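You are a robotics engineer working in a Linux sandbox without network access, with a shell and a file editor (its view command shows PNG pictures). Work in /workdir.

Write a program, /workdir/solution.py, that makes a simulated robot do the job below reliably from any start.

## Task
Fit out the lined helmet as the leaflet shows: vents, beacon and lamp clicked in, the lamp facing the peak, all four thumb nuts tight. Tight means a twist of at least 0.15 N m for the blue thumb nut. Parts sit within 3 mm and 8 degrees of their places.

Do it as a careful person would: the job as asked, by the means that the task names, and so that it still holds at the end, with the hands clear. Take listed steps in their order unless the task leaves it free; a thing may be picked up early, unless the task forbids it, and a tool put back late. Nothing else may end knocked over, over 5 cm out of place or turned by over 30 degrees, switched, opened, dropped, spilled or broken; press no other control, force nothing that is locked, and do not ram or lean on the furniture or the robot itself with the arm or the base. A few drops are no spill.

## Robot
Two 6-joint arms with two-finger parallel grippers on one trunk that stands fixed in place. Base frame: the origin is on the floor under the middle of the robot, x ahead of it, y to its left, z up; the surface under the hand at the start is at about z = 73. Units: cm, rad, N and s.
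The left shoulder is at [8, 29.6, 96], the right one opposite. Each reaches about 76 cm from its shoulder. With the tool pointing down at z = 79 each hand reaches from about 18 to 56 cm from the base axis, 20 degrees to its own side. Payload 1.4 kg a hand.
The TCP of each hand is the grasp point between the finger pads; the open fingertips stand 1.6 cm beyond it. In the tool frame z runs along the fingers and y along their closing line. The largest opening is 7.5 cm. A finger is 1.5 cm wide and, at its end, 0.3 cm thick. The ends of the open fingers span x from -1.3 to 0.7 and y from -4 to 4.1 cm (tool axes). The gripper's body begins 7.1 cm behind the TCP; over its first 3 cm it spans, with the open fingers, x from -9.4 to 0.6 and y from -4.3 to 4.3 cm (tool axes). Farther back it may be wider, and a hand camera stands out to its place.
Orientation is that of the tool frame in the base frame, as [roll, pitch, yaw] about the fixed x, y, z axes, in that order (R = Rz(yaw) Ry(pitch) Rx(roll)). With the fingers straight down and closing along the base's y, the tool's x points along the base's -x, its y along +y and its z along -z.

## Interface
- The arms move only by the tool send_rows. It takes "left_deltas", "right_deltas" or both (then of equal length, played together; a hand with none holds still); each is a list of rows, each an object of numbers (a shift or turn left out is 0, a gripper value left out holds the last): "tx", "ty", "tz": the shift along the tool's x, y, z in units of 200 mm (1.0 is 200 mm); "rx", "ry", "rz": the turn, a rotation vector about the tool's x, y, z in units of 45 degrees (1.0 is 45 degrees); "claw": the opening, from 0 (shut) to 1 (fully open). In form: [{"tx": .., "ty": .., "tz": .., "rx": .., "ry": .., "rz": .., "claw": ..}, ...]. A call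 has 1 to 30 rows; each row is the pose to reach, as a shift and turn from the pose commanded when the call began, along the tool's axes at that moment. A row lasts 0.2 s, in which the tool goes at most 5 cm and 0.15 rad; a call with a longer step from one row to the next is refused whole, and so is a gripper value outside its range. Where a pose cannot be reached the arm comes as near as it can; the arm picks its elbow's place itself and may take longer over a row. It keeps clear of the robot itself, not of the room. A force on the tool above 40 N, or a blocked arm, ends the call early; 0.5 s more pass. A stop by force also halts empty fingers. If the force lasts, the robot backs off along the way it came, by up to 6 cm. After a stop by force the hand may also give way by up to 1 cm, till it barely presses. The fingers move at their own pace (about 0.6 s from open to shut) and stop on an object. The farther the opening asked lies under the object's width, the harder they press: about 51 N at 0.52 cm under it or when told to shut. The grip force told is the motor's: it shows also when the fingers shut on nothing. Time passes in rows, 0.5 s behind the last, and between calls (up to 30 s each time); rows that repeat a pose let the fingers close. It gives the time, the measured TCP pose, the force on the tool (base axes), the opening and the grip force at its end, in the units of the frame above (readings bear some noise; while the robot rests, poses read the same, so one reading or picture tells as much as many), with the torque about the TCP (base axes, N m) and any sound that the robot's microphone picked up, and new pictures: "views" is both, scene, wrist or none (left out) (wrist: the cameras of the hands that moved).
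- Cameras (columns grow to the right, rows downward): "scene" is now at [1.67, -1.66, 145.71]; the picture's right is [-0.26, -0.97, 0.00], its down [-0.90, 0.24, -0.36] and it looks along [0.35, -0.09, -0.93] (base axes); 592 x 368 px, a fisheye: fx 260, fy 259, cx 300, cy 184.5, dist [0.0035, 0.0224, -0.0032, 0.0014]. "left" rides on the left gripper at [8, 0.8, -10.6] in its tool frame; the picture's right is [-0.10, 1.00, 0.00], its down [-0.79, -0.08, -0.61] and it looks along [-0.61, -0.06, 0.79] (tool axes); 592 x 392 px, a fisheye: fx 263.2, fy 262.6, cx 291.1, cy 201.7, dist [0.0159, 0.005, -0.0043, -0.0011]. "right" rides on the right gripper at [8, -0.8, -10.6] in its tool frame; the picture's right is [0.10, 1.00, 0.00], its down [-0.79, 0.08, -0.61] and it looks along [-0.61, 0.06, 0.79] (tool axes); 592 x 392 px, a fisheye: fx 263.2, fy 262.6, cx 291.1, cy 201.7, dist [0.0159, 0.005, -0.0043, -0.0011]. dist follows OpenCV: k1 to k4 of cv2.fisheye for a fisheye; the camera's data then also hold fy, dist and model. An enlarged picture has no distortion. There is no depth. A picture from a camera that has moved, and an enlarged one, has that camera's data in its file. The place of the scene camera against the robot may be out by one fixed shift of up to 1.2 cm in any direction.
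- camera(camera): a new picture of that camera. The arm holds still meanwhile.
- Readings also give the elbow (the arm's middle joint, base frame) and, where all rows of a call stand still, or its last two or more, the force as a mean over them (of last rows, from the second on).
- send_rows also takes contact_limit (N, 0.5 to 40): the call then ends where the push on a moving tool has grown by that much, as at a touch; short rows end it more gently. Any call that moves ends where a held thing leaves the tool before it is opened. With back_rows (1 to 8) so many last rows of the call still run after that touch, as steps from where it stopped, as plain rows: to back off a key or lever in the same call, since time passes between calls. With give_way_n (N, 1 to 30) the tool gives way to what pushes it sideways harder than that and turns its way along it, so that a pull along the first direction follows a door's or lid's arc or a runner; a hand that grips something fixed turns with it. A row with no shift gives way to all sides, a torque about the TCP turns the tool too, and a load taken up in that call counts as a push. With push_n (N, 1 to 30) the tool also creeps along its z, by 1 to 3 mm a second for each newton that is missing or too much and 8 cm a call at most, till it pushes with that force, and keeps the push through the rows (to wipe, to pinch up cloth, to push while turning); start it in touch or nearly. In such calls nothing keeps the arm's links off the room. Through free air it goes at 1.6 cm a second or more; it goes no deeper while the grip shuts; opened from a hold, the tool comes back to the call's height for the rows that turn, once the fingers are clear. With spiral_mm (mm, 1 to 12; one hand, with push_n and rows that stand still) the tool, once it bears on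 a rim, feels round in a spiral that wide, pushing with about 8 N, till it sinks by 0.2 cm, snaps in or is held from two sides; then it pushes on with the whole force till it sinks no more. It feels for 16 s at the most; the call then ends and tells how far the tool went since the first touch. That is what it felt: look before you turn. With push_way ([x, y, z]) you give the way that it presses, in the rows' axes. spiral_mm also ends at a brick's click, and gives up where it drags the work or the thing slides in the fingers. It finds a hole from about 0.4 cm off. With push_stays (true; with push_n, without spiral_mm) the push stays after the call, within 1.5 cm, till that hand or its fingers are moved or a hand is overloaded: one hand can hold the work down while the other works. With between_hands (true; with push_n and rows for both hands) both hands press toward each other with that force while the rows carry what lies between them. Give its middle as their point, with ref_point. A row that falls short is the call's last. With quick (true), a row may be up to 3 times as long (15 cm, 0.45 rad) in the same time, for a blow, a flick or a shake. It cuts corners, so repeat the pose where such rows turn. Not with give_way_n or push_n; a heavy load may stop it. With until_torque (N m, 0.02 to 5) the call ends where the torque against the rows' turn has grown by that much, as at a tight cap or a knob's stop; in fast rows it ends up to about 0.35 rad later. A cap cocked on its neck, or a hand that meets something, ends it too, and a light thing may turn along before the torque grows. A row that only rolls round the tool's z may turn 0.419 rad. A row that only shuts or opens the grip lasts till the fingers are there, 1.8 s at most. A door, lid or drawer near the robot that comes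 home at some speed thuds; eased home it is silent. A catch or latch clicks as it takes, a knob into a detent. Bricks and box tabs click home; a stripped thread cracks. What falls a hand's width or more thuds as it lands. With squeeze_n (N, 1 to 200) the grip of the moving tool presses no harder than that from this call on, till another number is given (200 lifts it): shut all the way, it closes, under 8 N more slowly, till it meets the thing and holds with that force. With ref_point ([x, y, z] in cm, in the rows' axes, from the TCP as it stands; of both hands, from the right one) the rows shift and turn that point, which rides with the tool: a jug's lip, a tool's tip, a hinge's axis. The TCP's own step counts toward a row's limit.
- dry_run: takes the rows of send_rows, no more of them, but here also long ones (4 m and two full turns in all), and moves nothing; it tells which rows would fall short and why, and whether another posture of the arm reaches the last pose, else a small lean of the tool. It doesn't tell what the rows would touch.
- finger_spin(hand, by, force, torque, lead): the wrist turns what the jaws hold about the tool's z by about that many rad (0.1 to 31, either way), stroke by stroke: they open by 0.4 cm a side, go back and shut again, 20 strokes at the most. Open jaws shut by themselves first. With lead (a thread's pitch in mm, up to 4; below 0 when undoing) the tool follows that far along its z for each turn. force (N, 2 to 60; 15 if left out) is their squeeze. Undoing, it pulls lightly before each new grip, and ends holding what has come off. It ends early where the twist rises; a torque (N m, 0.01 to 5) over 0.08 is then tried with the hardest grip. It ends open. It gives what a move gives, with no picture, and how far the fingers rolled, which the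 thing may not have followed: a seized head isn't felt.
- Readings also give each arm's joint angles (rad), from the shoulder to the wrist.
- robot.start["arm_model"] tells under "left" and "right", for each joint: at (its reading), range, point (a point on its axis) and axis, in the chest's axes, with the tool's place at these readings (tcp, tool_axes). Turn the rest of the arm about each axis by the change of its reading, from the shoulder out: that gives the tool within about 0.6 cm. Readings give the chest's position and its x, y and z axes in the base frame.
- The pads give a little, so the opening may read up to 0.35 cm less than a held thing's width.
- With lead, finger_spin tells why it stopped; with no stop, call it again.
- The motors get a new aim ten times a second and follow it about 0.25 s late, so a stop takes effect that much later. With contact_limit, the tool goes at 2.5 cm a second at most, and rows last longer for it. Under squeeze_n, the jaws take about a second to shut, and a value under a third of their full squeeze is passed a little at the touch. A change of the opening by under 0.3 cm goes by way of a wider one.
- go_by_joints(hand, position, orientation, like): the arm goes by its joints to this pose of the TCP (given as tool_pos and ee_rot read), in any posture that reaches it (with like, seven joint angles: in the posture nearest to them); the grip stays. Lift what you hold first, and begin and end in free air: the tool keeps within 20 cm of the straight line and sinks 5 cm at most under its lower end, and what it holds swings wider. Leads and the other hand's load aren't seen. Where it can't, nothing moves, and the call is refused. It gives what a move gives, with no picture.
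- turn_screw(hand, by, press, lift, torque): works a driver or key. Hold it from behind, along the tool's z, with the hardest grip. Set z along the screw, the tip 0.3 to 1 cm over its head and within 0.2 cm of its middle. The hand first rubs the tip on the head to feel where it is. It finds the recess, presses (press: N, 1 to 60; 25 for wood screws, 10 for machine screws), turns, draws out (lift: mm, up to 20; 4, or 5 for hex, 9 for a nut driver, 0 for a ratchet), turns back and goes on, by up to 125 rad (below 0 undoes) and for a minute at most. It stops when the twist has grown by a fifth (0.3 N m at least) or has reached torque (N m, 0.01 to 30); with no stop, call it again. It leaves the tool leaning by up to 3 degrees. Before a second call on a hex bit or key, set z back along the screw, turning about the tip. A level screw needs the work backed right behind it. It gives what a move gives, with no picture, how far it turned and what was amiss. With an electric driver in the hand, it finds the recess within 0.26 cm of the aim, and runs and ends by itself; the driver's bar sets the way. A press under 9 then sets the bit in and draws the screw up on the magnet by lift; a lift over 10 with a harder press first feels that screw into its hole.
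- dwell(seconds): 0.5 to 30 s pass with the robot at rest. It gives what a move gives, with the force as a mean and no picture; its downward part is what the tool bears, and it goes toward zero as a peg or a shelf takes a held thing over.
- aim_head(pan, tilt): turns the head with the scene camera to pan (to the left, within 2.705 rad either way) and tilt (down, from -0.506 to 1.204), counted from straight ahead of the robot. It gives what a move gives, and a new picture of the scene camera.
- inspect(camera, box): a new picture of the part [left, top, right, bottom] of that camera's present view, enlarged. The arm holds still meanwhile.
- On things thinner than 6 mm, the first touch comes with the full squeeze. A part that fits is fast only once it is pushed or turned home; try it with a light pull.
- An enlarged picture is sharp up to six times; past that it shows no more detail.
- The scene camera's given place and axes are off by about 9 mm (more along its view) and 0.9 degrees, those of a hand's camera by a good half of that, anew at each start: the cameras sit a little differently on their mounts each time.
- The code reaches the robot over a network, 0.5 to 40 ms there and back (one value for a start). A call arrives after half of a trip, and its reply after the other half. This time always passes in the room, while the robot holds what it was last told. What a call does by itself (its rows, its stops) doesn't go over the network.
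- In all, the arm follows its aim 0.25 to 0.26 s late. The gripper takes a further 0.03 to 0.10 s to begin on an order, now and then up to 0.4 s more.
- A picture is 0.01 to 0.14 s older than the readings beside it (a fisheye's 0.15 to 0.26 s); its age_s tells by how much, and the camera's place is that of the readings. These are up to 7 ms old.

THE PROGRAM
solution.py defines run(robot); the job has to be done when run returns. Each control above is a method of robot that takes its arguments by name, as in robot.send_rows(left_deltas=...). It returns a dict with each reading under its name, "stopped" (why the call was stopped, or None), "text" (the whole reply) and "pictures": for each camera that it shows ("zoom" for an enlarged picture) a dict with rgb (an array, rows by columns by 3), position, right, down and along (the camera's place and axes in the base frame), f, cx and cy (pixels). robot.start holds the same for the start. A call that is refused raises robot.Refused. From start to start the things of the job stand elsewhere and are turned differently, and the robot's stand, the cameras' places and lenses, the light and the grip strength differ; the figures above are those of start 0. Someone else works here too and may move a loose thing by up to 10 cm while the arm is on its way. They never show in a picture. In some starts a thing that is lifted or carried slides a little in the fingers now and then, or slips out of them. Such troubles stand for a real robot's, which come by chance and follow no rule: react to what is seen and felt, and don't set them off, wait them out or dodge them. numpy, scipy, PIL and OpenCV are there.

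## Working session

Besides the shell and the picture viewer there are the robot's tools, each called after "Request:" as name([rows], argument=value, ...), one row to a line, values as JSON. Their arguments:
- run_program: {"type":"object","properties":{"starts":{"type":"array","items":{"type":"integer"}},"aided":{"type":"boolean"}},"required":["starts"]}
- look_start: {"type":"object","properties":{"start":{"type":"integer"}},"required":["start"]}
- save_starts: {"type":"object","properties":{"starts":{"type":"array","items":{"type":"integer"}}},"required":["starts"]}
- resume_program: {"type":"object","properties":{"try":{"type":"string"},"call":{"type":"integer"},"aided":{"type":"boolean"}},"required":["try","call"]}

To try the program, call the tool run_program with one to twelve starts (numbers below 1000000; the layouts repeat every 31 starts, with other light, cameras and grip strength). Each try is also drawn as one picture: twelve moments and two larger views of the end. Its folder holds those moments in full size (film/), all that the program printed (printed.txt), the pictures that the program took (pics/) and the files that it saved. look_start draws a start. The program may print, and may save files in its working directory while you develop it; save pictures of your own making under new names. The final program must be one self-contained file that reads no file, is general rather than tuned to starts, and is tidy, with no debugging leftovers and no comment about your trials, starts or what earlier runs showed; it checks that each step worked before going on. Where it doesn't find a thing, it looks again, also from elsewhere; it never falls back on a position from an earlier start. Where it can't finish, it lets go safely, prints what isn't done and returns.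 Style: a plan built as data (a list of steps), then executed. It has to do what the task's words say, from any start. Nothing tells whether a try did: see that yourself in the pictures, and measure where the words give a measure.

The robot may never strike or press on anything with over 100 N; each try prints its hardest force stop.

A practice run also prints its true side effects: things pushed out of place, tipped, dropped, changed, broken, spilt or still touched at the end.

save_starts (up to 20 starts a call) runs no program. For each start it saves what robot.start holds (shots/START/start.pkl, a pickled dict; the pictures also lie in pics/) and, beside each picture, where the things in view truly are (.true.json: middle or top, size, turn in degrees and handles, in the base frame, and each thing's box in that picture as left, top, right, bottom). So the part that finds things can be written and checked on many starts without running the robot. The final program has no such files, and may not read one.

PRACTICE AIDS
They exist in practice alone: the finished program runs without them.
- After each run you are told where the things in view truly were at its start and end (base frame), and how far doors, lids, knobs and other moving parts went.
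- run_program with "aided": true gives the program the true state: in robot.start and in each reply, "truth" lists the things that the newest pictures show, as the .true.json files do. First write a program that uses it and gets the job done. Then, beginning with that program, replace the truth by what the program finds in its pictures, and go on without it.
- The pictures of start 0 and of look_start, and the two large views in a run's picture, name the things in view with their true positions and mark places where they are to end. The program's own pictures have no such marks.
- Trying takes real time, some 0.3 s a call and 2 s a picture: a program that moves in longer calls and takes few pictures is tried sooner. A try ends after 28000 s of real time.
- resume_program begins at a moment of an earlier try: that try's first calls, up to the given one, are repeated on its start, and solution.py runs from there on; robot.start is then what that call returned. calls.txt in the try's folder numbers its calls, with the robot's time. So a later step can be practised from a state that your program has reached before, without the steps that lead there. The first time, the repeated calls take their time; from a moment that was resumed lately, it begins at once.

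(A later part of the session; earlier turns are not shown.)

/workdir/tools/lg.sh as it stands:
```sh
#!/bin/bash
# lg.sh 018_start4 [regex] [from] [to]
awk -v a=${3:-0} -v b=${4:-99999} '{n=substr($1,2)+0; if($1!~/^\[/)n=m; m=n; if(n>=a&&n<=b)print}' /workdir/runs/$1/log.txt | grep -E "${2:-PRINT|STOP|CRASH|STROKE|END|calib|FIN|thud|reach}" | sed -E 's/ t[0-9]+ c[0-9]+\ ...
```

View /tmp/m.jpg

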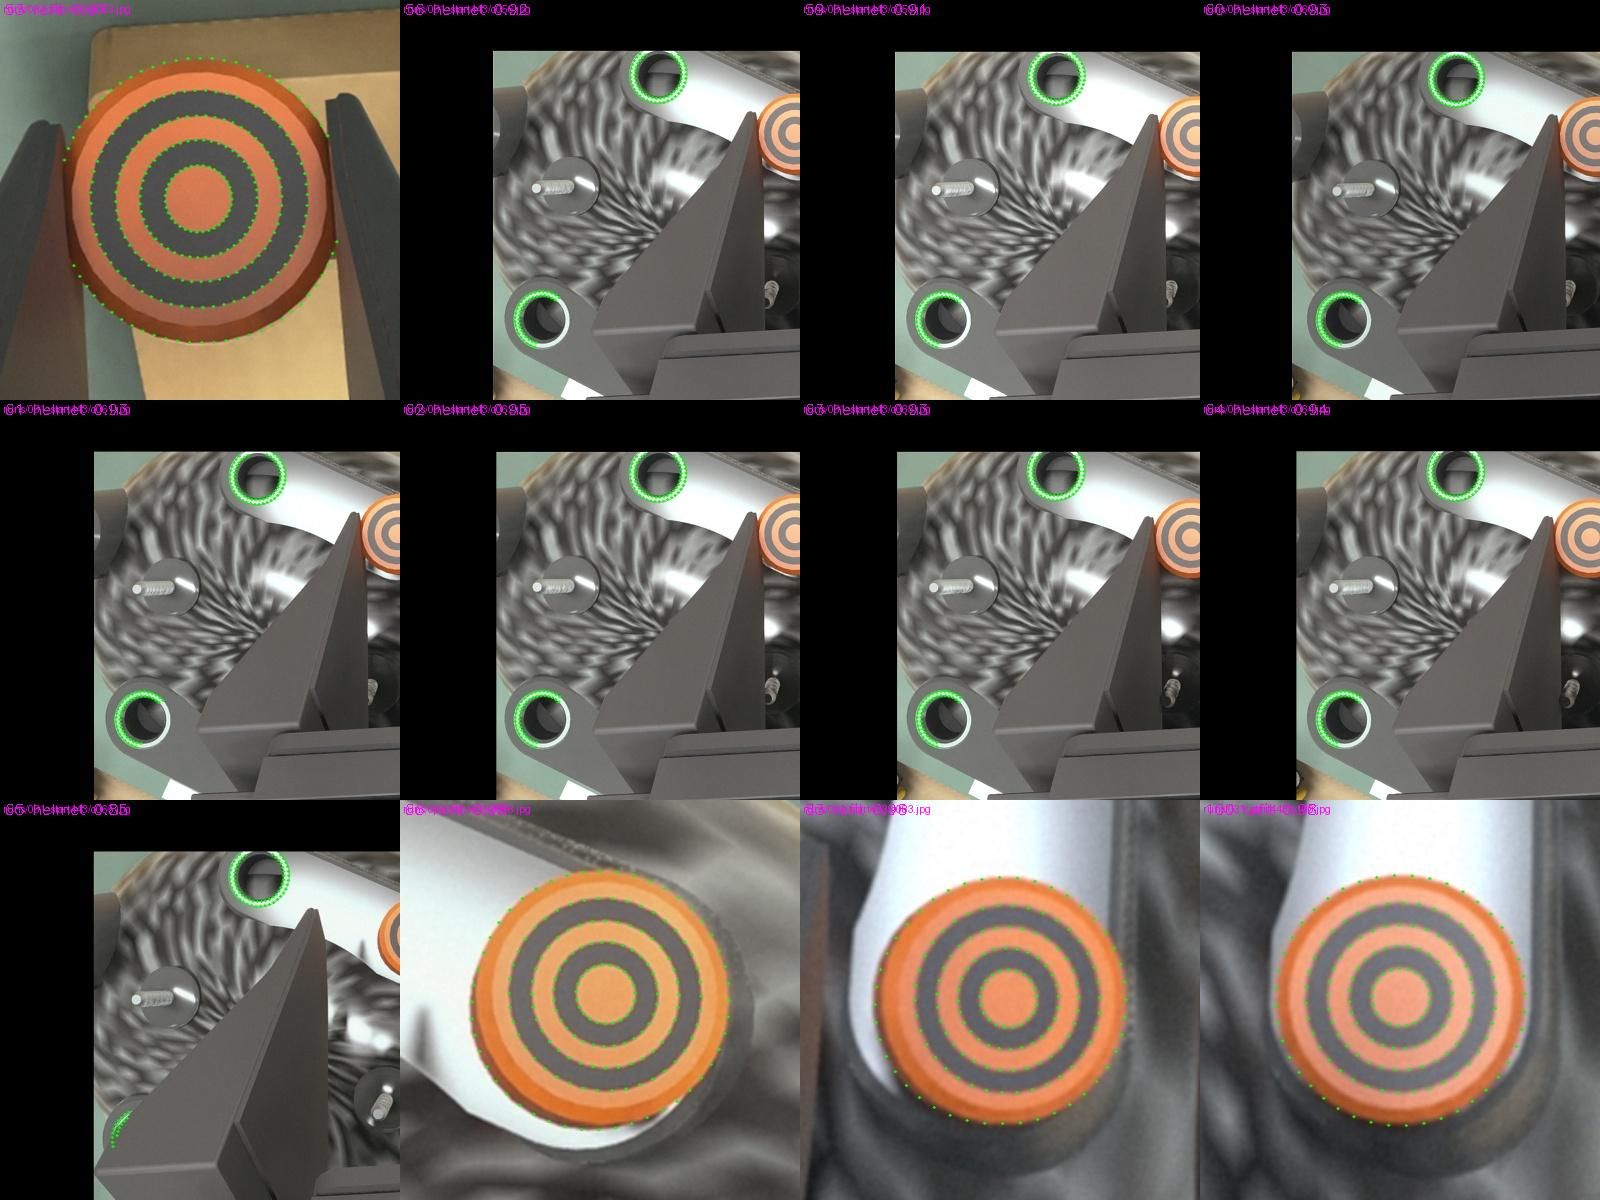

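```bash
cd /workdir && W=170 tools/lg.sh 031_start443 'BEAR|measure|snap|pop|PRINT|STEP|STOP|heard' 330 480 | head -40; grep -n -i "snap\|pop" runs/031_start443/log.txt | cut -c1-150 | head -20; W=170 tools/lg.sh 031_start442 'offset|BEAR|measure|snap|pop|PRINT|STEP|STOP|heard|inch' 150 215 | head -40
```

```text
[338] BEAR [.13 -.02 -.22] got [-.06 -.07 .06 -.35 -.78 -.01] pitch 34 False
[344] measure vent [5.05 -2.77 14.43] tilt 8 tw 
[359] TEXT ['heard: snap']
[360] BEAR [.15 -.03 -.19] got [-.07 -.12 -.09 -.2 -.15 -.05] pitch 34 True
[365] STEP click in the far rear vent
[398] TEXT ['heard: snap']
[399] BEAR [.04 -.01 -.52] got [.08 .1 -.44 -.29 -.31 .08] pitch 31 True
[404] STEP click in the near front vent
[429] TEXT ['heard: snap']
[430] BEAR [.04 -.04 -.64] got [-.04 -.07 -.54 -.16 -.3 -.04] pitch 20 True
[435] STEP click in the near rear vent
[470] TEXT ['heard: snap']
[471] BEAR [0. -.01 -.58] got [-.03 .02 -.53 -.08 -.15 -0.] pitch 15 True
[476] STEP click in the beacon
295:[359 t505 c74] TEXT ['heard: snap']
330:[398 t552 c79] TEXT ['heard: snap']
357:[429 t590 c82] TEXT ['heard: snap']
395:[470 t640 c86] TEXT ['heard: snap']
424:[507 t685 c90] TEXT ['heard: snap']
762:[1520 t2187 c130] TEXT ['heard: snap']
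[150] BEAR [-.05 -.02 -.53] got [.01 -.08 -.51 .65 -.21 -.1] pitch 0 True
[155] STEP click in the far rear vent
[176] offset [-.21 -.16 -1.36] F [-.4 .6 .5]
[177] inch [-.14 -.21 0.] got [-.22 -.19 -.32]
[178] offset [-.01 0. -1.08] F [.8 .1 .7]
[179] inch [-.08 .06 -.65] got [.01 .02 -.37]
[180] offset [.01 -.01 -.7] F [-3.1 3.1 -.4]
[182] offset [.02 -.01 -.57] F [.1 1.4 3.3]
[186] BEAR [.02 -.01 -.57] got [.17 .21 -.21 -.7 -1.06 .23] pitch 24 False
[192] measure vent [5.15 3.23 14.57] tilt 1 tw 
[197] measure vent [5.16 3.14 14.56] tilt 2 tw 
[204] TEXT ['heard: snap']
[205] BEAR [.04 .06 -.32] got [.09 -.06 -.25 .06 -.09 -.11] pitch 20 True
[210] STEP click in the near front vent
```

```bash
cd /workdir && cat src/e_arm.py
```

```text
# ---------------------------------------------------------------------------- the arms

UPPER_ARM, FOREARM, CRANK, WRIST_LINK = 26.4, 25.226, 0.2405, 7.4
WRIST_TO_TOOL = np.array([4.4, 0, 16.64])
LIMITS = np.array([(-2.583, 3.019), (-1.536, 2.059), (CRANK + 0.12, 3.054), (-1.536, 1.536), (0.035, 3.107),
                   (-2.059, 2.059)])
PARKED = np.array([0, -0.55, 1.75, 1.3, np.pi / 2, 0])
AT_WORK = np.array([0.3, 0.5, 2.3, 0.6, 1.5, 0.3])
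FRICTION_LAG = np.array([3, 6, 5, 4, 4, 3]) * 1e-3
STIFFNESS = np.array([80, 80, 80, 10, 10, 10])
WIDE_OPEN = 7.5
PAD = np.array([0, 0, 1.05])
MOUNTS = {"left": pose((7.95, 0.78, -10.64), rot((-0.4967, -0.5478, 1.6012))),
          "right": pose((7.95, -0.78, -10.64), rot((-0.5333, -0.4842, 1.4148)))}
TRUNK = [box((-20, 16), (-46, 46), (77.6, 85.75)), box((14, 16.25), (-46, 46), (80, 86)),
         lathe(None, (6, 80), (9, 155)), *(lathe(None, (6.3, 80), (6.3, 100), at=(6, y, 0)) for y in (30, -30))]
SHELF_SECTION = np.array([(16.25, 0, 86), (16.25, 0, 85.3), (14.8, 0, 77.7), (-20, 0, 77.7), (-20, 0, 86)])

# Sections of a finger: z, least x, greatest x, thickness.
FINGER = [(1.6, -0.45, 0.55, 0.33), (0.8, -1.15, 0.63, 0.5), (0, -1.85, 0.7, 0.7), (-1, -2.9, 0.7, 1),
          (-2.2, -4.5, 0.7, 1.5), (-3.4, -6.1, 0.7, 2.05), (-4.7, -9.2, 0.7, 2.6)]
FINGER_POINTS = np.array([(x, y, z) for z, low, high, thickness in FINGER
                          for x in np.linspace(low, high, 3) for y in (0, thickness)])
FINGER_SOLIDS = [Solid(None, FINGER_POINTS[part] * (1, side, 1) + (0.05, 0, 0.05))
                 for side in (1, -1) for part in (slice(24), slice(18, None))]
PALM = box((-9.4, 0.7), (-4.6, 4.6), (-10, -4.7))
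# Balls round the rest of the hand: x, y, z, radius.
HAND_BALLS = np.array([(8.7, 0, -11.9, 2.2), (5, 0, -12.2, 1.3), (2, 0, -12.2, 1.3), (-7.5, 0, -10, 2.2),
                       (-4.4, 0, -10.5, 3.5), (-4.4, 0, -13.5, 3.4),
                       *product((-9, -4.5, 0.1), (-3.8, 0, 3.8), [-7.7], [0.75])])


def fingers(tool, opening):
    spread = [solid.moved(pose(Y * np.sign(solid.points[:, 1].sum()) * opening / 2)) for solid in FINGER_SOLIDS]
    return moved([*spread, PALM], tool)


def hand_balls(opening):
    """Middles, in the tool's axes, and radii of the balls that stand for the hand."""
    finger = FINGER_POINTS + np.multiply.outer(opening, Y / 2)[..., None, :]
    body = np.broadcast_to(HAND_BALLS[:, :3], finger.shape[:-2] + (len(HAND_BALLS), 3))
    return (np.concatenate([finger, finger * (1, -1, 1), body], -2),
            np.r_[np.zeros(2 * len(FINGER_POINTS)), HAND_BALLS[:, 3]])


def link_slopes(q):
    """The angles of upper arm, forearm and wrist link from the upright."""
    return q[..., 1], q[..., 1] + q[..., 2] - CRANK, q[..., 1:4].sum(-1)


def connect(ends, free_part):
    """Grows trees of joint angles from two ends till they meet, and gives the shortened way, if any.

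    It needs to be told how far a straight move gets.
    """
    start, goal = ends
    if free_part(start, goal) is goal:
        return [goal]
    trees = [[start]], [[goal]]
    for count in range(300):
        near = trees[count % 2][RANDOM.integers(len(trees[0]))][-1]
        onward = RANDOM.uniform(0, 0.5, 2) @ (np.array([ends[1 - count % 2], PARKED]) - near)
        target = near + onward * (count % 6 < 4) + RANDOM.normal(0, 0.1 + count / 1500, 6)
        target = np.clip(target, LIMITS[:, 0] + 0.15, LIMITS[:, 1] - 0.15)
        for tree in trees:
            branch = min(tree, key=lambda way: norm(way[-1] - target))
            tree.append(branch + [free_part(branch[-1], target)])
        if trees[0][-1][-1] is trees[1][-1][-1]:
            rest, way = trees[0][-1][1:] + trees[1][-1][-2::-1], [start]
            while rest:
                far = next(k for k in reversed(range(len(rest))) if not k or free_part(way[-1], rest[k]) is rest[k])
                way, rest = way + [rest[far]], rest[far + 1:]
            return way[1:]
    return []


class Arm:
    """One arm: where it truly is for given joint readings, and how it is moved."""

    def __init__(self, robot, name):
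        self.robot, self.name, self.side = robot, name, 1 if name == "right" else -1
        self.shoulder = np.array([6, -30 * self.side, 96])
        self.lens = robot.start["pictures"][name]
        self.stand, self.mount = np.eye(4), MOUNTS[name]
        self.offsets, self.sag = np.zeros(6), np.zeros(4)
        self.load = self.taken_at = self.calibration = None
        self.heard, self.pops, self.shunned = "", [], []
        self.note(robot.start)
        self.aim, self.is_anchored = self.joints, False

    def note(self, reply):
        joints, sound = np.delete(reply[self.name + "_joint angles"], 2), reply["text"].partition("heard")[2]
        if "pop" in sound:
            self.pops.append(self.tool_at(np.linspace(self.joints, joints, 20))[:, :3, 3])
        self.joints, self.heard = joints, self.heard + sound
        self.opening, self.is_gripping = reply[self.name + "_width"], reply[self.name + "_finger_force"] > 4
        self.wrench = np.r_[reply[self.name + "_ft_force"], reply[self.name + "_torque"]]
        return reply

    @contextmanager
    def trying(self, tool):
        """Keeps a pose of the tool in mind as one to shun if the work there goes wrong."""
        self.shunned.append(tool)
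        yield
        self.shunned.pop()

    def holding(self, load):
        """This arm with another load, for planning."""
        other = copy.copy(self)
        other.load = load
        return other

    def hand(self, tool, opening):
        """The fingers and their load as solids that hide things."""
        return fingers(tool, opening) + ([self.load.hull.moved(tool)] if self.load else [])

    # Kinematics. The ideal arm is the one that the robot's readings and rows speak of.

    def ideal(self, q):
        """The tool's pose in the base frame, and points along the arm."""
        swing, slopes = rot(self.side * q[..., :1] * Z), link_slopes(q)
        out = swing[..., 0]
        points = [self.shoulder + 2 * out]
        for length, slope in zip((UPPER_ARM, FOREARM, WRIST_LINK), slopes):
            points.append(points[-1] + length * (np.sin(slope)[..., None] * out + np.cos(slope)[..., None] * Z))
        _, elbow, bend, wrist = points
        link = swing @ rot(slopes[2][..., None] * Y)
        turn = link @ rot(self.side * (q[..., 4:5] - np.pi / 2) * X) @ rot(self.side * q[..., 5:] * Z)
        along = [*np.linspace(elbow, bend, 5), wrist, wrist - 6.5 * link[..., 0]]
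        return pose(wrist + turn @ WRIST_TO_TOOL, turn), np.stack(along, -2)

    def flex(self, q):
        """By how much the true joint angles differ from the readings."""
        upper, fore, link = map(np.sin, link_slopes(q))
        loads = np.stack([upper + 0.6 * fore + 0.3 * link, fore + 0.4 * link, link, np.cos(q[..., 4])], -1)
        return self.offsets + (loads * self.sag) @ np.eye(6)[1:5]

    def tool_at(self, q):
        return self.stand @ self.ideal(q + self.flex(q))[0]

    @property
    def tool(self):
        return self.tool_at(self.joints)

    @property
    def camera(self):
        return self.tool @ self.mount

    @property
    def base(self):
        """Where the robot's trunk stands, going by a hand that is truly about where it is read."""
        return shifted(self.stand, (self.tool_at(AT_WORK) - self.stand @ self.ideal(AT_WORK)[0])[:3, 3])

    def solve(self, tool):
        """The joint readings that bring the tool to a pose, and how far they keep from limits and full stretch."""
        tool = inv(self.stand) @ tool
        x, y, z = np.moveaxis(carry(tool, -WRIST_TO_TOOL) - self.shoulder, -1, 0)
        swing = np.arctan2(y, x)
        turn = rot(-swing[..., None] * Z) @ tool[..., :3, :3]
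        slope = np.arctan2(turn[..., 0, 2], turn[..., 2, 2]) % (2 * np.pi)
        out, up = np.hypot(x, y) - 2 - WRIST_LINK * np.sin(slope), z - WRIST_LINK * np.cos(slope)
        stretch = (out ** 2 + up ** 2 - UPPER_ARM ** 2 - FOREARM ** 2) / (2 * UPPER_ARM * FOREARM)
        bend = np.arccos(np.clip(stretch, -1, 1))
        lean = np.arctan2(out, up) - np.arctan2(FOREARM * np.sin(bend), UPPER_ARM + FOREARM * np.cos(bend))
        q = np.stack([self.side * swing, lean, bend + CRANK, slope - lean - bend - CRANK,
                      np.pi / 2 - self.side * np.arcsin(np.clip(turn[..., 1, 2], -1, 1)),
                      self.side * np.arctan2(turn[..., 1, 0], turn[..., 1, 1])], -1)
        q = q - self.flex(q - self.flex(q))
        slack = np.minimum(q - LIMITS[:, 0], LIMITS[:, 1] - q).min(-1)
        return q, np.minimum(slack, (UPPER_ARM + FOREARM - 0.1 - np.hypot(out, up)) / 12)

    def balls(self, q, opening):
        """Middles, in the base frame, and radii of the balls that stand for the ideal arm and its load."""
        tool, links = self.ideal(q)
        points, radii = hand_balls(opening)
        if self.load:
            held = carry(self.load.frame, self.load.kind.samples)
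            points, radii = np.r_[points, held], np.r_[radii, np.zeros(len(held))]
        return np.concatenate([carry(tool, points), links], -2), np.r_[radii, [4.8] * links.shape[-2]]

    def room(self, q, opening, obstacles, enough=4.0, caution=1):
        """How far the fingers and their load keep from trunk and obstacles; for the rest, divided by caution."""
        points, radii = self.balls(q + self.flex(q), opening)
        gaps = np.minimum(clearances(obstacles, carry(self.stand, points), radii, enough * caution),
                          clearances(TRUNK, *self.balls(q, opening), enough * caution))
        return (gaps / np.where(radii > 0, caution, 1)).min(-1)

    def body(self, q):
        """The forearm and the hand as one obstacle."""
        tool, links = self.ideal(q)
        points = carry(self.stand, np.r_[links, carry(tool, np.r_[HAND_BALLS[:, :3], [(0, 0, 0)]])])
        return Solid(None, np.concatenate([points + corner for corner in product((-3.5, 3.5), repeat=3)]))

    def motions(self, q):
        """How fast each joint shifts (in metres) and turns the place between the pads."""
        pads = self.tool_at(q + 1e-4 * np.eye(7, 6, -1)) @ pose(PAD)
        return np.array([step_between(pads[0], pad) for pad in pads[1:]]) * np.repeat([1e2, 1e4], 3)

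    def strides(self, start, end):
        """The length of a move of the joints, in rows at a brisk pace."""
        tools = self.ideal(np.linspace(start, end, 7))[0]
        turns = rotvec(tools[1:, :3, :3] @ np.swapaxes(tools[:-1, :3, :3], 1, 2))
        return 6 * max(norm(np.diff(tools[:, :3, 3], axis=0), axis=1).max() / 3.5, norm(turns, axis=1).max() / 0.12,
                       np.abs(end - start).max() / 0.8)

    def route(self, goal, opening, obstacles):
        """Joint angles to pass on a free way to a goal. The way leaves more room away from its ends."""
        ends = np.array([self.joints, goal])
        places, tight = self.tool_at(ends)[:, :3, 3], self.room(ends, opening, obstacles)

        def free_part(start, end):
            shares = np.sin(np.linspace(0, np.pi / 2, int(5 * self.strides(start, end)) + 5)) ** 2
            way = start + np.outer(shares, end - start)
            gone = norm(self.tool_at(way)[:, None, :3, 3] - places, axis=2)
            wanted = (np.minimum(0.7 * care * tight, tight - 0.1) + 0.12 * care * gone).min(1)
            blocked = np.flatnonzero(self.room(way, opening, obstacles) < np.minimum(wanted, 3 * care))
            return way[blocked[0] * 3 // 4] if len(blocked) else end

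        for care in (1, 0.6, 0.35):
            way = connect(ends, free_part)
            if way:
                return way
        raise Trouble(f"no free way for the {self.name} arm")

    # Moves.

    def send(self, path, opening=None, **options):
        """Plays joint angles as rows, with more rows between them where they are far apart.

        The fingers are narrowed first, for the robot keeps clear of itself by the opening that a call begins with.
        """
        if len(path) > 1 and opening is not None and opening < self.opening - 0.15:
            self.grip(opening)
        path = [q for start, end in zip([self.aim, *path], path)
                for q in np.linspace(start, end, int(self.strides(start, end) / 1.22) + 2)[1:]]
        for first in range(0, len(path), 30):
            part = np.array(path[first:first + 30])
            rows = []
            for step in inv(self.ideal(self.aim)[0]) @ self.ideal(part)[0]:
                numbers = np.r_[step[:3, 3] / 20, rotvec(step[:3, :3]) / (45 * DEG)].tolist()
                rows.append(dict(zip(("tx", "ty", "tz", "rx", "ry", "rz"), numbers)))
                if opening is not None:
                    rows[-1]["claw"] = float(np.clip(opening / WIDE_OPEN, 0, 1))
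            reply = self.note(self.robot.send_rows(**{self.name + "_deltas": rows}, **options))
            if reply["stopped"] or "out of reach" in reply["text"]:
                self.aim, self.is_anchored = self.joints, False
                raise Trouble(f"the {self.name} arm was stopped: {reply['stopped'] or 'out of reach'}")
            self.aim = part[-1]

    def anchor(self):
        """Makes the robot's commanded pose a known one, for it may drift from the sum of the rows. In free air only."""
        tool, self.is_anchored = self.ideal(self.aim)[0], True
        with suppress(self.robot.Refused):
            self.note(self.robot.go_by_joints(hand=self.name, position=tool[:3, 3].tolist(),
                                              orientation=Rotation.from_matrix(tool[:3, :3]).as_euler("xyz").tolist(),
                                              like=np.insert(self.aim, 2, 0).tolist()))

    def travel(self, goal, obstacles, opening=None):
        """Goes to joint angles round the obstacles, with a soft start and a soft end."""
        if not self.is_anchored:
            self.anchor()
        way = np.array([self.aim, *self.route(goal, opening or self.opening, obstacles)])
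        marks = np.cumsum([0] + [self.strides(start, end) + 1e-6 for start, end in zip(way, way[1:])])
        count = int(marks[-1]) + 4
        pace = np.minimum(np.minimum(np.arange(1, count + 1) / 3, np.arange(count, 0, -1) / 4), 1)
        gone = np.cumsum(pace) / pace.sum() * marks[-1]
        self.send(np.stack([np.interp(gone, marks, angles) for angles in way.T], 1), opening)

    def go(self, tool, obstacles, opening=None):
        """Travels to a pose of the tool and comes to rest there."""
        goal, slack = self.solve(tool)
        if slack < 0.015:
            raise Trouble(f"out of the {self.name} arm's reach")
        self.travel(goal, obstacles, opening)
        self.rest()

    def follow(self, tools, opening=None, press=0):
        """Leads the tool through poses, pressing down with some force.

        Each joint is aimed ahead by what it gives under that force and by what its friction holds it back.
        """
        path, slack = self.solve(np.array(tools))
        if slack.min() < 0.015:
            raise Trouble(f"out of the {self.name} arm's reach")
        aims, place, lag = [], self.joints, np.zeros(6)
        press -= self.load.kind.weight if self.load else 0
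        for q in path:
            moving = np.abs(q - place) > 0.0008
            lag = np.where(moving, np.sign(q - place) * FRICTION_LAG, lag)
            place = np.where(moving, q, place)
            give = -press * self.motions(q)[:, 2] / STIFFNESS
            aims.append(np.clip(q + lag + give, *(LIMITS + (0.005, -0.005)).T))
        self.send([*np.linspace(self.aim, aims[0], int(press / 3) + 2)[1:-1], *aims, aims[-1]], opening)

    def glide(self, goal, pace=0.6, opening=None, press=0):
        """Goes straight to a pose of the tool."""
        step = step_between(self.tool, goal)
        count = int(max(norm(step[:3]), 10 * norm(step[3:])) / pace) + 1
        self.follow(nudged(self.tool, np.outer(np.arange(1, count + 1) / count, step)), opening, press)

    def back_off(self, way):
        """Goes as far along a way as the arm reaches."""
        tools = shifted(self.tool, np.outer(np.arange(1, 9) / 8, way))
        tools = tools[np.minimum.accumulate(self.solve(tools)[1]) > 0.02]
        if len(tools):
            self.follow(tools)
            self.rest()

    def inch(self, point, shift, joints):
        """Shifts a point of the hand a little with a few joints; friction holds the others just where they are."""
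        steps = np.zeros(6)
        steps[joints] = np.linalg.lstsq(self.levers(point)[joints, :len(shift)].T, shift, rcond=0.1)[0]
        moving = np.abs(steps) > 0.0015
        lead = np.clip(np.sign(steps) * (self.aim - self.joints), FRICTION_LAG, 6 * FRICTION_LAG)
        aim = np.where(moving, self.joints + steps + np.sign(steps) * lead, self.aim)
        self.send([*np.linspace(self.aim, aim, 3 + int(np.abs(steps).max() / 0.01))[1:], aim])

    def levers(self, point):
        """How fast each joint moves a point of the hand."""
        tools = self.tool_at(self.joints + 1e-4 * np.eye(6))
        return (carry(tools @ inv(self.tool), point) - point) / 1e-4

    def is_held_back(self):
        return (np.abs(self.aim - self.joints) > 4 * FRICTION_LAG)[:3].any()

    def is_bearing(self):
        """Whether the hand presses down on something, by more than friction can feign."""
        return self.wrench[2] > 7

    def twist(self):
        """The torque about the upright with which the held thing resists a clockwise turn."""
        return self.wrench[5]

    def rest(self):
        """Waits till the arm stands still."""
        for _ in range(5):
            before = self.joints
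            self.note(self.robot.dwell(seconds=0.5))
            if np.abs(self.joints - before).max() < 0.004:
                break

    def grip(self, opening, squeeze=200):
        self.send([self.aim], opening, squeeze_n=squeeze)

    def look(self, points, least=50):
        """An enlarged picture from the hand's camera of the region that holds some points."""
        return zoom(self.robot, self.name, Picture(self.lens, self.camera), points, least)


def zoom(robot, camera, whole, points, least):
    pixels = np.clip(whole.project(np.array(points)), 0, whole.size)
    half = np.clip(np.ptp(pixels, axis=0).max() / 2 + 8, least, 150)
    middle = np.clip((pixels.min(0) + pixels.max(0)) / 2, half, whole.size - half)
    reply = robot.inspect(camera=camera, box=[int(edge) for edge in (*middle - half, *middle + half)])
    return Picture(reply["pictures"]["zoom"], whole.frame)
```

```bash
cd /workdir && cat src/c_*.py src/d_*.py
```

```text
# ---------------------------------------------------------------------------- the kit and the bench

@dataclass
class Grip:
    """Two opposite sides by which a part can be held.

    The fingertips stay within the band, a span of heights in the part, and the pads may stop short of the centre.
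    A grip that does not fit only serves to turn the part over or to fetch it out of a tight spot.
    """
    centre: tuple
    closing: np.ndarray
    width: float
    band: tuple = (-9, 9)
    fits: bool = True
    cost: float = 0
    short: float = 0


class Kind:
    """A sort of part. Its own origin lies in the face that comes to rest on the helmet.

    Spins are the turns about z that leave it the same, rests the ways in which it lies on a
    table, the first of them upright, and leans other ways in which it may be propped up.
    The vivid shape leaves out the dark pieces, which are lost against the helmet.
    """

    def __init__(self, name, colour, weight, shape, grips, spins, rests, leans=()):
        self.name, self.colour, self.weight, self.shape, self.grips = name, colour, weight, shape, grips
        self.spins, self.rests, self.is_round = about(Z, spins), np.array(rests), len(spins) > 2
        self.points = np.concatenate([solid.points for solid in shape])
        self.hull, self.samples = Solid(colour, self.points), self.points[::7]
        self.vivid = [Solid(None, solid.points) if solid.colour == "dark" and not solid.is_mark else solid
                      for solid in shape]
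        self.middle = (self.points.min(0) + self.points.max(0)) / 2
        self.radius = norm(self.points - self.middle, axis=1).max()
        faces = shape[0].faces
        self.partings = np.array([faces[(solid.points @ faces[:, :3].T + faces[:, 3]).min(0).argmax()]
                                  for solid in shape])
        self.resting = [turn for rest in rests for turn in self.headings(rest)]
        self.leaning = [self.headings(lean) for lean in [rests[0], *leans]]

    def headings(self, rest, step=15):
        """A way of lying, turned every way on the table."""
        if self.is_round and abs(rest[2, 2]) > 0.999:
            return rest[None]
        return about(Z, range(0, 360, step)) @ rest

    def like(self, turn, other):
        """Of all turns that look the same as one, the nearest to another."""
        if self.is_round:
            return tipped(other[:, 2], turn[:, 2]) @ other
        return max(turn @ self.spins, key=lambda spun: np.trace(spun.T @ other))

    def difference(self, turn, other):
        return norm(rotvec(self.like(turn, other) @ other.T))

    def topple(self, turn):
        """The least turn that brings the part to rest on a flat surface."""
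        ups = self.rests[:, 2]
        if self.is_round:
            ups = np.c_[np.outer(norm(ups[:, :2], axis=1), unit(turn[2, :2])), ups[:, 2]]
        return tipped(turn @ ups[(ups @ turn[2]).argmax()], Z)

    def lying(self, turn, under):
        """The pose of the part on a surface, with its middle over a point of that surface."""
        return pose(under - np.r_[(turn @ self.middle)[:2], (self.points @ turn[2]).min()], turn)


@dataclass(eq=False)
class Thing:
    """A part at a pose. The pose is exact if the scene camera gave it, for that knows no errors of the arms.

    A part on the helmet is fast once it has snapped in or is screwed tight.
    """
    kind: Kind
    frame: np.ndarray
    is_exact: bool = False
    is_fast: bool = False

    @property
    def middle(self):
        return carry(self.frame, self.kind.middle)

    @property
    def shape(self):
        return moved(self.kind.shape, self.frame)

    @property
    def hull(self):
        return self.kind.hull.moved(self.frame)

    def touches(self, point):
        return clearances([self.hull], point[None], 0)[0] < 0.6


def peak_shape():
    def plate(points):
        return Solid("white", np.r_[points, points - 0.01 * Z])

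    shape = []
    for y in (3.8, -3.8):
        shape += [lathe(None, (1.1, 0), (1.1, 1.2), at=(0, y, 0)), *discs((0, y, 1.2), ("white", 1.1), ("dark", 0.28))]
    s = np.linspace(-1, 1, 11)
    front = np.c_[8.5 - 2.05 * s ** 2 - 1.85 * s ** 4, 5.9 * s, np.full(11, 0.29)]
    shape.append(plate(np.r_[front, [(1.1, 4.8, 1.2), (1.1, -4.8, 1.2)]]))
    wing = np.array([(-0.08, 7.23, 0.35), (0.75, 6, 0.85), (4.6, 5.9, 0.29), (3.4, 4.9, 0.7), (1.1, 4.8, 1.2)])
    shape += [plate(points * (1, side, 1)) for side in (1, -1) for points in (wing[:4], wing[1:])]
    return shape + [cushion("white", (2.25, 0.66, 1.1), 0.15, (3.6, 0, 1.85))]


def askew(height, *widths):
    """Grips across a round part that are more and more aslant to its axis."""
    return [Grip((0, 0, height), about(X, 11 * k) @ Y, width, fits=False, cost=1.5 * k)
            for k, width in enumerate(widths, 1)]


ROUND = range(0, 360, 15)
VENT = Kind(
    "vent", "orange", 0.1,
    [lathe("orange", (1.3, 0), (1.3, 0.95), (1.14, 1.1)), lathe("orange", (0.8, 0), (0.8, -0.68), (0.66, -0.8)),
     *glossy(discs((0, 0, 1.1), (None, 1.15), ("dark", 0.98), ("orange", 0.75), ("dark", 0.53), ("orange", 0.3)))],
    [Grip((0, 0, 0.5), Y, 2.6, band=(0.42, 0.8)), Grip((0, 0, 0.15), Z, 1.9, fits=False),
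     Grip((0, 0, 0.7), Y, 2.6, band=(0.55, 0.5), fits=False, cost=1), *askew(0.6, 2.7)],
    ROUND, about(Y, [0, 54, 90, 180]), about(Y, [22, 120, 152]))
BEACON = Kind(
    "beacon", "red", 0.15,
    [lathe("dark", (1.4, 0), (1.4, 1.11)), lathe("dark", (0.6, 0), (0.6, -0.68), (0.48, -0.8)),
     lathe("red", (1.3, 1.11), (1.24, 1.9), (0.96, 2.35), (0.72, 2.52), (0, 2.61))],
    [Grip((0, 0, 0.7), Y, 2.8, band=(0.52, 1.3)), *askew(0.7, 2.9, 3)],
    ROUND, about(Y, [0, 42, 90]), about(Y, [20, 68, 104, 130, 158, 180]))
NUT = Kind(
    "thumb nut", "blue", 0.1,
    [lathe("blue", (1.07, 0.4), (1.07, 1.42)), lathe("blue", (0.74, 0), (0.74, 0.4)),
     lathe("bright blue", (1.04, 1.49), (1.04, 1.5)), *discs((0, 0, 1.5), ("dark", 0.28)),
     *discs((0, 0, 0), ("dark", 0.36), way=-1)],
    [Grip((0, 0, 0.9), Y, 2.2, band=(0.35, 1.2)), Grip((0, 0, 0.75), Z, 1.5, fits=False),
     Grip((0, 0, 1.1), Y, 2.2, band=(0.8, 0.8), fits=False, cost=1), *askew(1.15, 2.3),
     Grip((0, 0, 0.9), Y, 2.2, band=(0.35, 1.2), fits=False, cost=2, short=0.6)],
    ROUND, about(Y, [0, 90, 48, 180]), about(Y, [22, 120, 152]))
LAMP = Kind(
    "lamp", "yellow", 0.4,
    [cushion("yellow", (1.58, 1.7, 1.5), 0.37, (-0.15, 0, 1.5)),
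     box((-0.98, 0.98), (-0.58, 0.58), (-0.79, 0), colour="dark"),
     *moved([lathe("dark", (1.29, 1.43), (1.29, 2.13)), *discs((0, 0, 2.13), ("white", 1.08))],
            pose((0, 0, 1.56), about(Y, 90)))],
    [Grip((0, 0, 1.4), Y, 3.4), Grip((0.2, 0, 1.55), X, 3.85), Grip((0, 0, 1.1), Z, 3.8, fits=False)],
    [0], [*about(Y, [0, 90, 180, -90]), *about(X, [90, -90])], [*about(Y, [45, -50]), *about(X, [40, -40])])
RAKE_GRIP = Grip((-4, 0, 0.45), Y, 3.2, band=(0.22, 0.68), fits=False, cost=2)
RAIL = Kind(
    "rail", "white", 0.55,
    [slab(None, 5.6, 1.6, 0, 0.88, 0.6), slab("white", 5.58, 1.59, 0.88, 0.89, 0.6),
     box((-1.02, 1.02), (-0.7, 0.7), (0.89, 0.893), colour="dark")],
    [*(Grip((x, 0, 0.45), Y, 3.2, band=(0.22, 0.68)) for x in (0, 2)), RAKE_GRIP],
    [0, 180], [np.eye(3)], about(Y, [12]))
RAIL.samples = np.array(list(product(np.linspace(-5.5, 5.5, 19), (-1.6, 1.6), (0, 0.88))))
PEAK = Kind(
    "peak", "white", 0.4, peak_shape(),
    [Grip((3.2, 0, 2), Y, 1.45, band=(1.45, 9)), Grip((3.75, 0, 2), X, 4.9, band=(1.65, 9), cost=2.5)],
    [0], [np.eye(3)])
KIT = {VENT: 4, BEACON: 1, NUT: 4, LAMP: 1, PEAK: 1, RAIL: 1}

ON_HELMET, SOCKET_HEIGHT = 12, 14.2
CROWN = np.array([0, 0, SOCKET_HEIGHT])
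SOCKETS = [(x, y, 1.0) for x in (5.2, -5.2) for y in (-2.8, 3.2)] + [(0, 9.4, 0.8)]
STUDS = [(0, 4.2, 14.8, 16.6), (0, -4.2, 14.8, 16.6), (3.8, -9, 13, 15.1), (-3.8, -9, 13, 15.1)]


def helmet_shape():
    dome = [circle(24) * (11.1, 13.85, 0) * np.cos(up) ** 0.9 + Z * (1.2 + 12.9 * np.sin(up) ** 0.9)
            for up in np.linspace(0, 1.5, 8)]
    shape = [Solid(None, np.concatenate(dome)), lathe(None, (1.7, 8), (1.7, SOCKET_HEIGHT), at=(0, 9.4, 0))]
    shape += [slab(None, 1.7, 4.7, 9, SOCKET_HEIGHT, 1.69, at=(x, 0.2, 0)) for x in (5.2, -5.2)]
    for x, y, ring in SOCKETS:
        shape += discs((x, y, SOCKET_HEIGHT), ("white", ring + 0.085), ("dark", ring - 0.085))
    for x, y, foot, tip in STUDS:
        shape.append(lathe(None, (1.1, 7), (1.1, foot), at=(x, y, 0)))
        shape.append(lathe(None, (0.27, foot), (0.27, tip), at=(x, y, 0)))
    return shape


HELMET = helmet_shape()
BOARD_X, BOARD_Y, BOARD_TOP = (-17.5, 12.5), (-40, 36), 1.2
TABLE_X, TABLE_Y = (-22.5, 57.5), (-62, 58)
SURFACES = [box(TABLE_X, TABLE_Y, (-10, 0)), box(BOARD_X, BOARD_Y, (-5, BOARD_TOP)),
            box((-1.9, 9.2), (22.2, 33.2), (-5, 2.8)), box((-10.3, -5.3), (22.2, 33.2), (-5, 2.8))]
FLOORS = [*SURFACES, box((-7.5, 7.5), (-15, 11.5), (13, SOCKET_HEIGHT))]
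PEGS = [lathe(None, (0.9, 0), (0.9, 3.2), at=(x, y, 0)) for x in (8.9, -8.9) for y in (9.3, -9.3)]
WALLS = [box((-90, 90), (TABLE_Y[1], 90), (-10, 150)), box((TABLE_X[1], 90), (-150, 90), (-10, 150)),
         box((5, 90), (-150, TABLE_Y[0] - 3), (-10, 15))]
LEAFLET_FACE = np.array([(-9.65, 21, 0), (-9.65, -21, 0), (0, -21, 26.5), (0, 21, 26.5)])
LEAFLET = Solid(None, np.r_[LEAFLET_FACE, LEAFLET_FACE * (-1, 1, 1)])


# ---------------------------------------------------------------------------- pictures

def tone(rgb, colour):
    """How much pixels are of a colour: 0 to 1 for the hues, an open scale for the others."""
    red, green, blue = np.moveaxis(np.log(rgb + np.float32(10)), -1, 0)
    a, b = red - green, green - blue
    return {
        "orange": lambda: ramp(a, 0.3, 0.45) * ramp(b - 0.3 * a, 0, 0.1),
        "red": lambda: ramp(a, 0.2, 0.5) * ramp(0.4 * a - b, -0.1, 0.1),
        "yellow": lambda: ramp(b - 0.7 * a, 0.35, 0.55) * ramp(a, 0.45, 0.35),
        "blue": lambda: ramp(-a - b, 0.2, 0.5),
        "green": lambda: ramp(-a, 0, 0.1) * ramp(b, -0.1, 0) * ramp(green, 3.9, 4.2),
        "white": lambda: (np.minimum(red, blue) - 2 * np.abs(b) + 2 * np.minimum(a, 0)) / 0.5,
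        "bright": lambda: green / 0.6,
        "dark": lambda: np.maximum(np.maximum(red, green), blue) / -0.6,
    }[colour]()


class Picture:
    """A camera's picture with its lens and its pose."""

    def __init__(self, data, frame):
        self.rgb, self.frame = np.ascontiguousarray(data["rgb"], np.uint8), frame
        self.size = np.array(self.rgb.shape[1::-1])
        self.focal = np.array([data["f"], data.get("fy", data["f"])])
        self.centre = np.array([data["cx"], data["cy"]]) - 0.5
        self.fisheye = data.get("dist")

    @property
    def eye(self):
        return self.frame[:3, 3]

    def project(self, points):
        local = (points - self.eye) @ self.frame[:3, :3]
        if self.fisheye is None:
            return local[..., :2] / np.maximum(local[..., 2:], 0.1) * self.focal + self.centre
        off = np.arctan2(norm(local[..., :2], axis=-1, keepdims=True), local[..., 2:])
        return unit(local[..., :2]) * off * np.polyval([*self.fisheye[::-1], 1], off ** 2) * self.focal + self.centre

    def rays(self, pixels):
        """The ways in which pixels of an enlarged picture look."""
        flat = (pixels - self.centre) / self.focal
        return unit(flat @ self.frame[:3, :2].T + self.frame[:3, 2])

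    def shows(self, pixels, border=0):
        return ((pixels >= border) & (pixels <= self.size - 1 - border)).all(-1)

    def scale(self, point):
        """Pixels to a centimetre at a point."""
        return self.focal[0] / max((point - self.eye) @ self.frame[:3, 2], 1)

    def sample(self, pixels, blur):
        image = cv2.GaussianBlur(self.rgb.astype(np.float32), (0, 0), blur)
        return cv2.remap(image, pixels.astype(np.float32), None, cv2.INTER_LINEAR, borderMode=cv2.BORDER_REPLICATE)


def outline(shape, picture, blockers):
    """Points on the edges between colours that a picture should show of a shape.

    Gives the points, their outward normals in the picture, the colours within and without, and how squarely they
    are seen if they are on glossy marks.
    """
    points, normals, owners, facing = [np.zeros((0, 3))], [np.zeros((0, 2))], [], []
    for number, solid in enumerate(shape):
        pixels = picture.project(solid.points)
        if solid.colour is None or not picture.shows(pixels).any():
            continue
        long, short = np.linalg.svd(pixels - pixels.mean(0), compute_uv=False)
        ring = cv2.convexHull(pixels.astype(np.float32), returnPoints=False)[:, 0]
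        ring = np.r_[ring, ring[0]]
        sides = np.diff(pixels[ring], axis=0)
        walked = np.r_[0, np.cumsum(norm(sides, axis=1))]
        count = int(np.clip(2.5 * np.sqrt(walked[-1]), 8, 80))
        side, share = np.divmod(np.interp((np.arange(count) + 0.5) / count * walked[-1], walked, range(len(ring))), 1)
        side, share = side.astype(int), share[:, None]
        points.append(solid.points[ring[side]] * (1 - share) + solid.points[ring[side + 1]] * share)
        normals.append(unit(sides[side, ::-1] * (1, -1)))
        owners += [number] * count
        facing += [short / long if solid.is_glossy else np.inf] * count
    points, normals, solids = np.concatenate(points), np.concatenate(normals), [*shape, *blockers]
    pixels = picture.project(points)
    first, depth = first_hits(solids, picture.eye, picture.rays(np.r_[pixels - 0.3 * normals, pixels + normals]))
    (inner, outer), beside = first.reshape(2, -1), depth[len(points):]
    colours = np.array([solid.colour or "" for solid in solids] + [""])
    keep = (inner == owners) & (colours[inner] != colours[outer]) & picture.shows(pixels, 3)
    keep &= beside > norm(points - picture.eye, axis=1) - 0.5
    return points[keep], normals[keep], colours[inner[keep]], colours[outer[keep]], np.array(facing)[keep]


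def find_edges(picture, pixels, normals, inner, outer, reach, stride):
    """How far along each normal the picture changes from the inner colour to the outer, and how clearly."""
    count = int(reach / stride) + 5
    steps = np.arange(-count, count + 1) * stride
    strips = picture.sample(pixels[:, None] + normals[:, None] * steps[:, None], blur=0.3 + 0.8 * stride)
    fall = np.zeros((len(pixels), len(steps) - 8))
    for colours, sign in ((inner, 1), (outer, -1)):
        for colour in set(" ".join(colours).split()):
            rows = np.char.find(colours, colour) >= 0
            shade = tone(strips[rows], colour)
            fall[rows] = np.maximum(fall[rows], sign * (shade[:, :-8] - shade[:, 8:]))
    steps = steps[4:-4]
    contrast = norm(strips[:, 6:-2] - strips[:, 2:-6], axis=2)
    clarity = np.sqrt(contrast) * np.minimum(fall, 0.5)
    best = (clarity * np.exp(-0.7 * (steps / reach) ** 2))[:, 1:-1].argmax(1) + 1
    rows = np.arange(len(best))
    before, top, after = (contrast[rows, best + k] for k in (-1, 0, 1))
    fraction = np.clip((after - before) / np.maximum(2 * top - before - after, 1e-3) / 2, -1, 1)
    return steps[best] + fraction * stride, ramp(clarity[rows, best], 0.3, 1.6)


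@dataclass
class Fit:
    """A pose found in a picture, the share of its edges that this bears out, and how many were looked for."""
    frame: np.ndarray
    support: float
    edges: int


def fit_edges(shape, guess, picture, spread, axes=np.eye(3), blockers=(), reaches=(0.3, 0.2, 0.1, 0.05), start=None):
    """Pulls a shape onto its edges in a picture.

    The spread tells how far the pose may be from the guess, along and about the given axes. The glossy red
    dome mirrors what is behind it and so looks smaller than it is: by how much is a seventh unknown.
    Rings count little as long as one may be taken for the next.
    """
    prior = block_diag(axes.T, axes.T, 1) / np.r_[spread, 0.06][:, None]
    frame = guess if start is None else start
    for reach in reaches:
        points, normals, inner, outer, facing = outline(moved(shape, frame), picture, blockers)
        plain = facing > 0.3
        if plain.sum() < 8:
            return Fit(frame, 0, 0)
        pixels, scale = picture.project(points), picture.scale(points.mean(0))
        gap, weight = find_edges(picture, pixels, normals, inner, outer, max(2.5, reach * scale),
                                 max(0.5, 0.012 * scale))
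        weight[np.isfinite(facing) & (reach > 0.3 * facing + 0.05)] /= 10
        trials = picture.project(carry(nudged(frame, 1e-4 * np.eye(6)) @ inv(frame), points))
        slope = np.c_[((trials - pixels) * normals).sum(2).T / 1e-4 / scale, inner == "red"]
        gap, noise = gap / scale, np.hypot(0.012, 0.45 / scale)
        step, pull = np.zeros(7), prior[:, :6] @ step_between(frame, guess)
        for width in (1, 0.5, 0.25, 0.25, 0.25):
            trust = weight / (1 + ((gap - slope @ step) / np.maximum(width * reach, 1.5 * noise)) ** 2) ** 2
            trust = slope.T * trust * min(1, 40 / len(gap)) / noise ** 2
            step = np.linalg.solve(trust @ slope + prior.T @ prior, trust @ gap + prior.T @ pull)
        frame, borne = nudged(frame, step[:6]), weight * np.exp(-((gap - slope @ step) / (3 * noise)) ** 2)
    return Fit(frame, max(borne.mean(), borne[plain].mean()), len(borne))


def likeness(shape, picture, blockers):
    """The share of what a picture shows within a shape that its colours and the slopes of its faces explain."""
    corners = picture.project(np.concatenate([solid.points for solid in shape]))
    stride = np.ptp(corners, axis=0).max() / 46
    pixels = corners.min(0) + stride * (np.moveaxis(np.indices((50, 50))[::-1], 0, -1) - 1.5)
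    rays = picture.rays(pixels).reshape(-1, 3)
    first, depth = first_hits([*shape, *blockers], picture.eye, rays)
    colours = sorted({solid.colour or "" for solid in shape})
    terms = np.zeros((len(rays), len(colours), 4), np.float32)
    for number, solid in enumerate(shape):
        hit = first == number
        faces = (picture.eye + rays[hit] * depth[hit, None]) @ solid.faces[:, :3].T + solid.faces[:, 3]
        terms[hit, colours.index(solid.colour or "")] = np.c_[solid.faces[faces.argmax(1), :3], np.ones(hit.sum())]
    inside = terms[..., 3].sum(1).reshape(50, 50) * picture.shows(pixels)
    inside = cv2.GaussianBlur(inside, (0, 0), 1) > 0.97
    if inside.sum() < 60:
        return 0
    terms = cv2.GaussianBlur(terms.reshape(50, 50, -1), (0, 0), np.hypot(0.8, 1.3 / stride))[inside]
    shades = np.sqrt(picture.sample(pixels, blur=0.9 * stride)[inside])
    rest = shades - terms @ np.linalg.solve(terms.T @ terms + 0.1 * np.eye(terms.shape[1]), terms.T @ shades)
    return 1 - rest.var(0).sum() / (shades.var(0).sum() + 1e-3)


class Patch:
    """The colours round a point of a picture, seen square on, for matching drawings of a part."""

    def __init__(self, picture, kind, point, search, blockers):
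        self.kind, self.eye, self.point = kind, picture.eye, point
        along = unit(point - self.eye)
        right = unit(np.cross(picture.frame[:3, 1], along))
        self.axes, self.range = np.c_[right, np.cross(along, right), along], norm(point - self.eye)
        self.scale = 22 / kind.radius
        self.margin = int(search * self.scale) + 1
        grid = np.moveaxis(np.indices([57 + 2 * self.margin] * 2)[::-1], 0, -1) - 28 - self.margin
        places = point + grid / self.scale @ self.axes[:, :2].T
        rgb = picture.sample(picture.project(places), blur=max(0.5, 0.4 * picture.scale(point) / self.scale))
        depth = first_hits(blockers, self.eye, unit(places - self.eye).reshape(-1, 3))[1].reshape(grid.shape[:2])
        self.seen = (picture.shows(picture.project(places)) & (depth > self.range - 1.5)).astype(np.float32)
        main, dark = tone(rgb, kind.colour), tone(rgb, "dark")
        if kind.colour == "white":
            main -= np.median(main)
            main = ramp(main, 0, np.clip(np.percentile(main, 98), 0.01, 1.3))
        main = cv2.morphologyEx(main, cv2.MORPH_CLOSE, np.ones([int(0.25 * self.scale) * 2 + 1] * 2, np.uint8))
        dark = ramp(dark - np.percentile(dark, 30), 0.4, 1.4) * (1 - main)
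        self.image = np.dstack([main, 0.5 * dark]).astype(np.float32) * self.seen[..., None]
        self.energy = np.dstack([(self.image ** 2).sum(2), self.seen])

    def draw(self, turn):
        """The part in its main colour and dark. Solids on the far side of the first go under it."""
        shape, image = self.kind.shape, np.zeros((171, 171, 2), np.uint8)
        eye = np.r_[(self.eye - self.point) @ turn + self.kind.middle, 1]
        for number in np.argsort(np.arange(len(shape)) * np.sign(self.kind.partings @ eye)):
            if shape[number].is_mark and self.kind.is_round:
                continue
            local = (shape[number].points - self.kind.middle) @ (turn.T @ self.axes)
            pixels = local[:, :2] * (3 * self.scale * self.range / (self.range + local[:, 2:])) + 85.5
            colour = shape[number].colour or ""
            ink = 200 * (self.kind.colour in colour), 100 * (colour == "dark")
            cv2.fillConvexPoly(image, cv2.convexHull(pixels.astype(np.int32)), ink)
        return cv2.resize(image, (57, 57), interpolation=cv2.INTER_AREA).astype(np.float32) / 200

    def match(self, turn):
        """How well the part, turned so, matches at best, and the ray on which its middle then lies."""
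        drawing = self.draw(turn)
        scores = cv2.matchTemplate(self.image, drawing, cv2.TM_CCORR)
        halo = cv2.dilate(drawing.max(2), np.ones((9, 9), np.uint8)) > 0.2
        own = (drawing ** 2).sum(2)
        energy = cv2.matchTemplate(self.energy, np.dstack([halo, 0.95 * own]), cv2.TM_CCORR)
        _, score, _, where = cv2.minMaxLoc(2 * scores / (energy + 0.05 * own.sum() + 1))
        return score, unit(self.point + self.axes[:, :2] @ (np.array(where) - self.margin) / self.scale - self.eye)

    def climb(self, turn, axes):
        """Turns the part about some axes while that makes the match better."""
        best = self.match(turn)
        for degrees, axis in product((6, 3), axes):
            for sign in (1, -1):
                trial = about(axis, sign * degrees) @ turn
                result = self.match(trial)
                if result[0] > best[0]:
                    turn, best = trial, result
                    break
        return turn, *best
```

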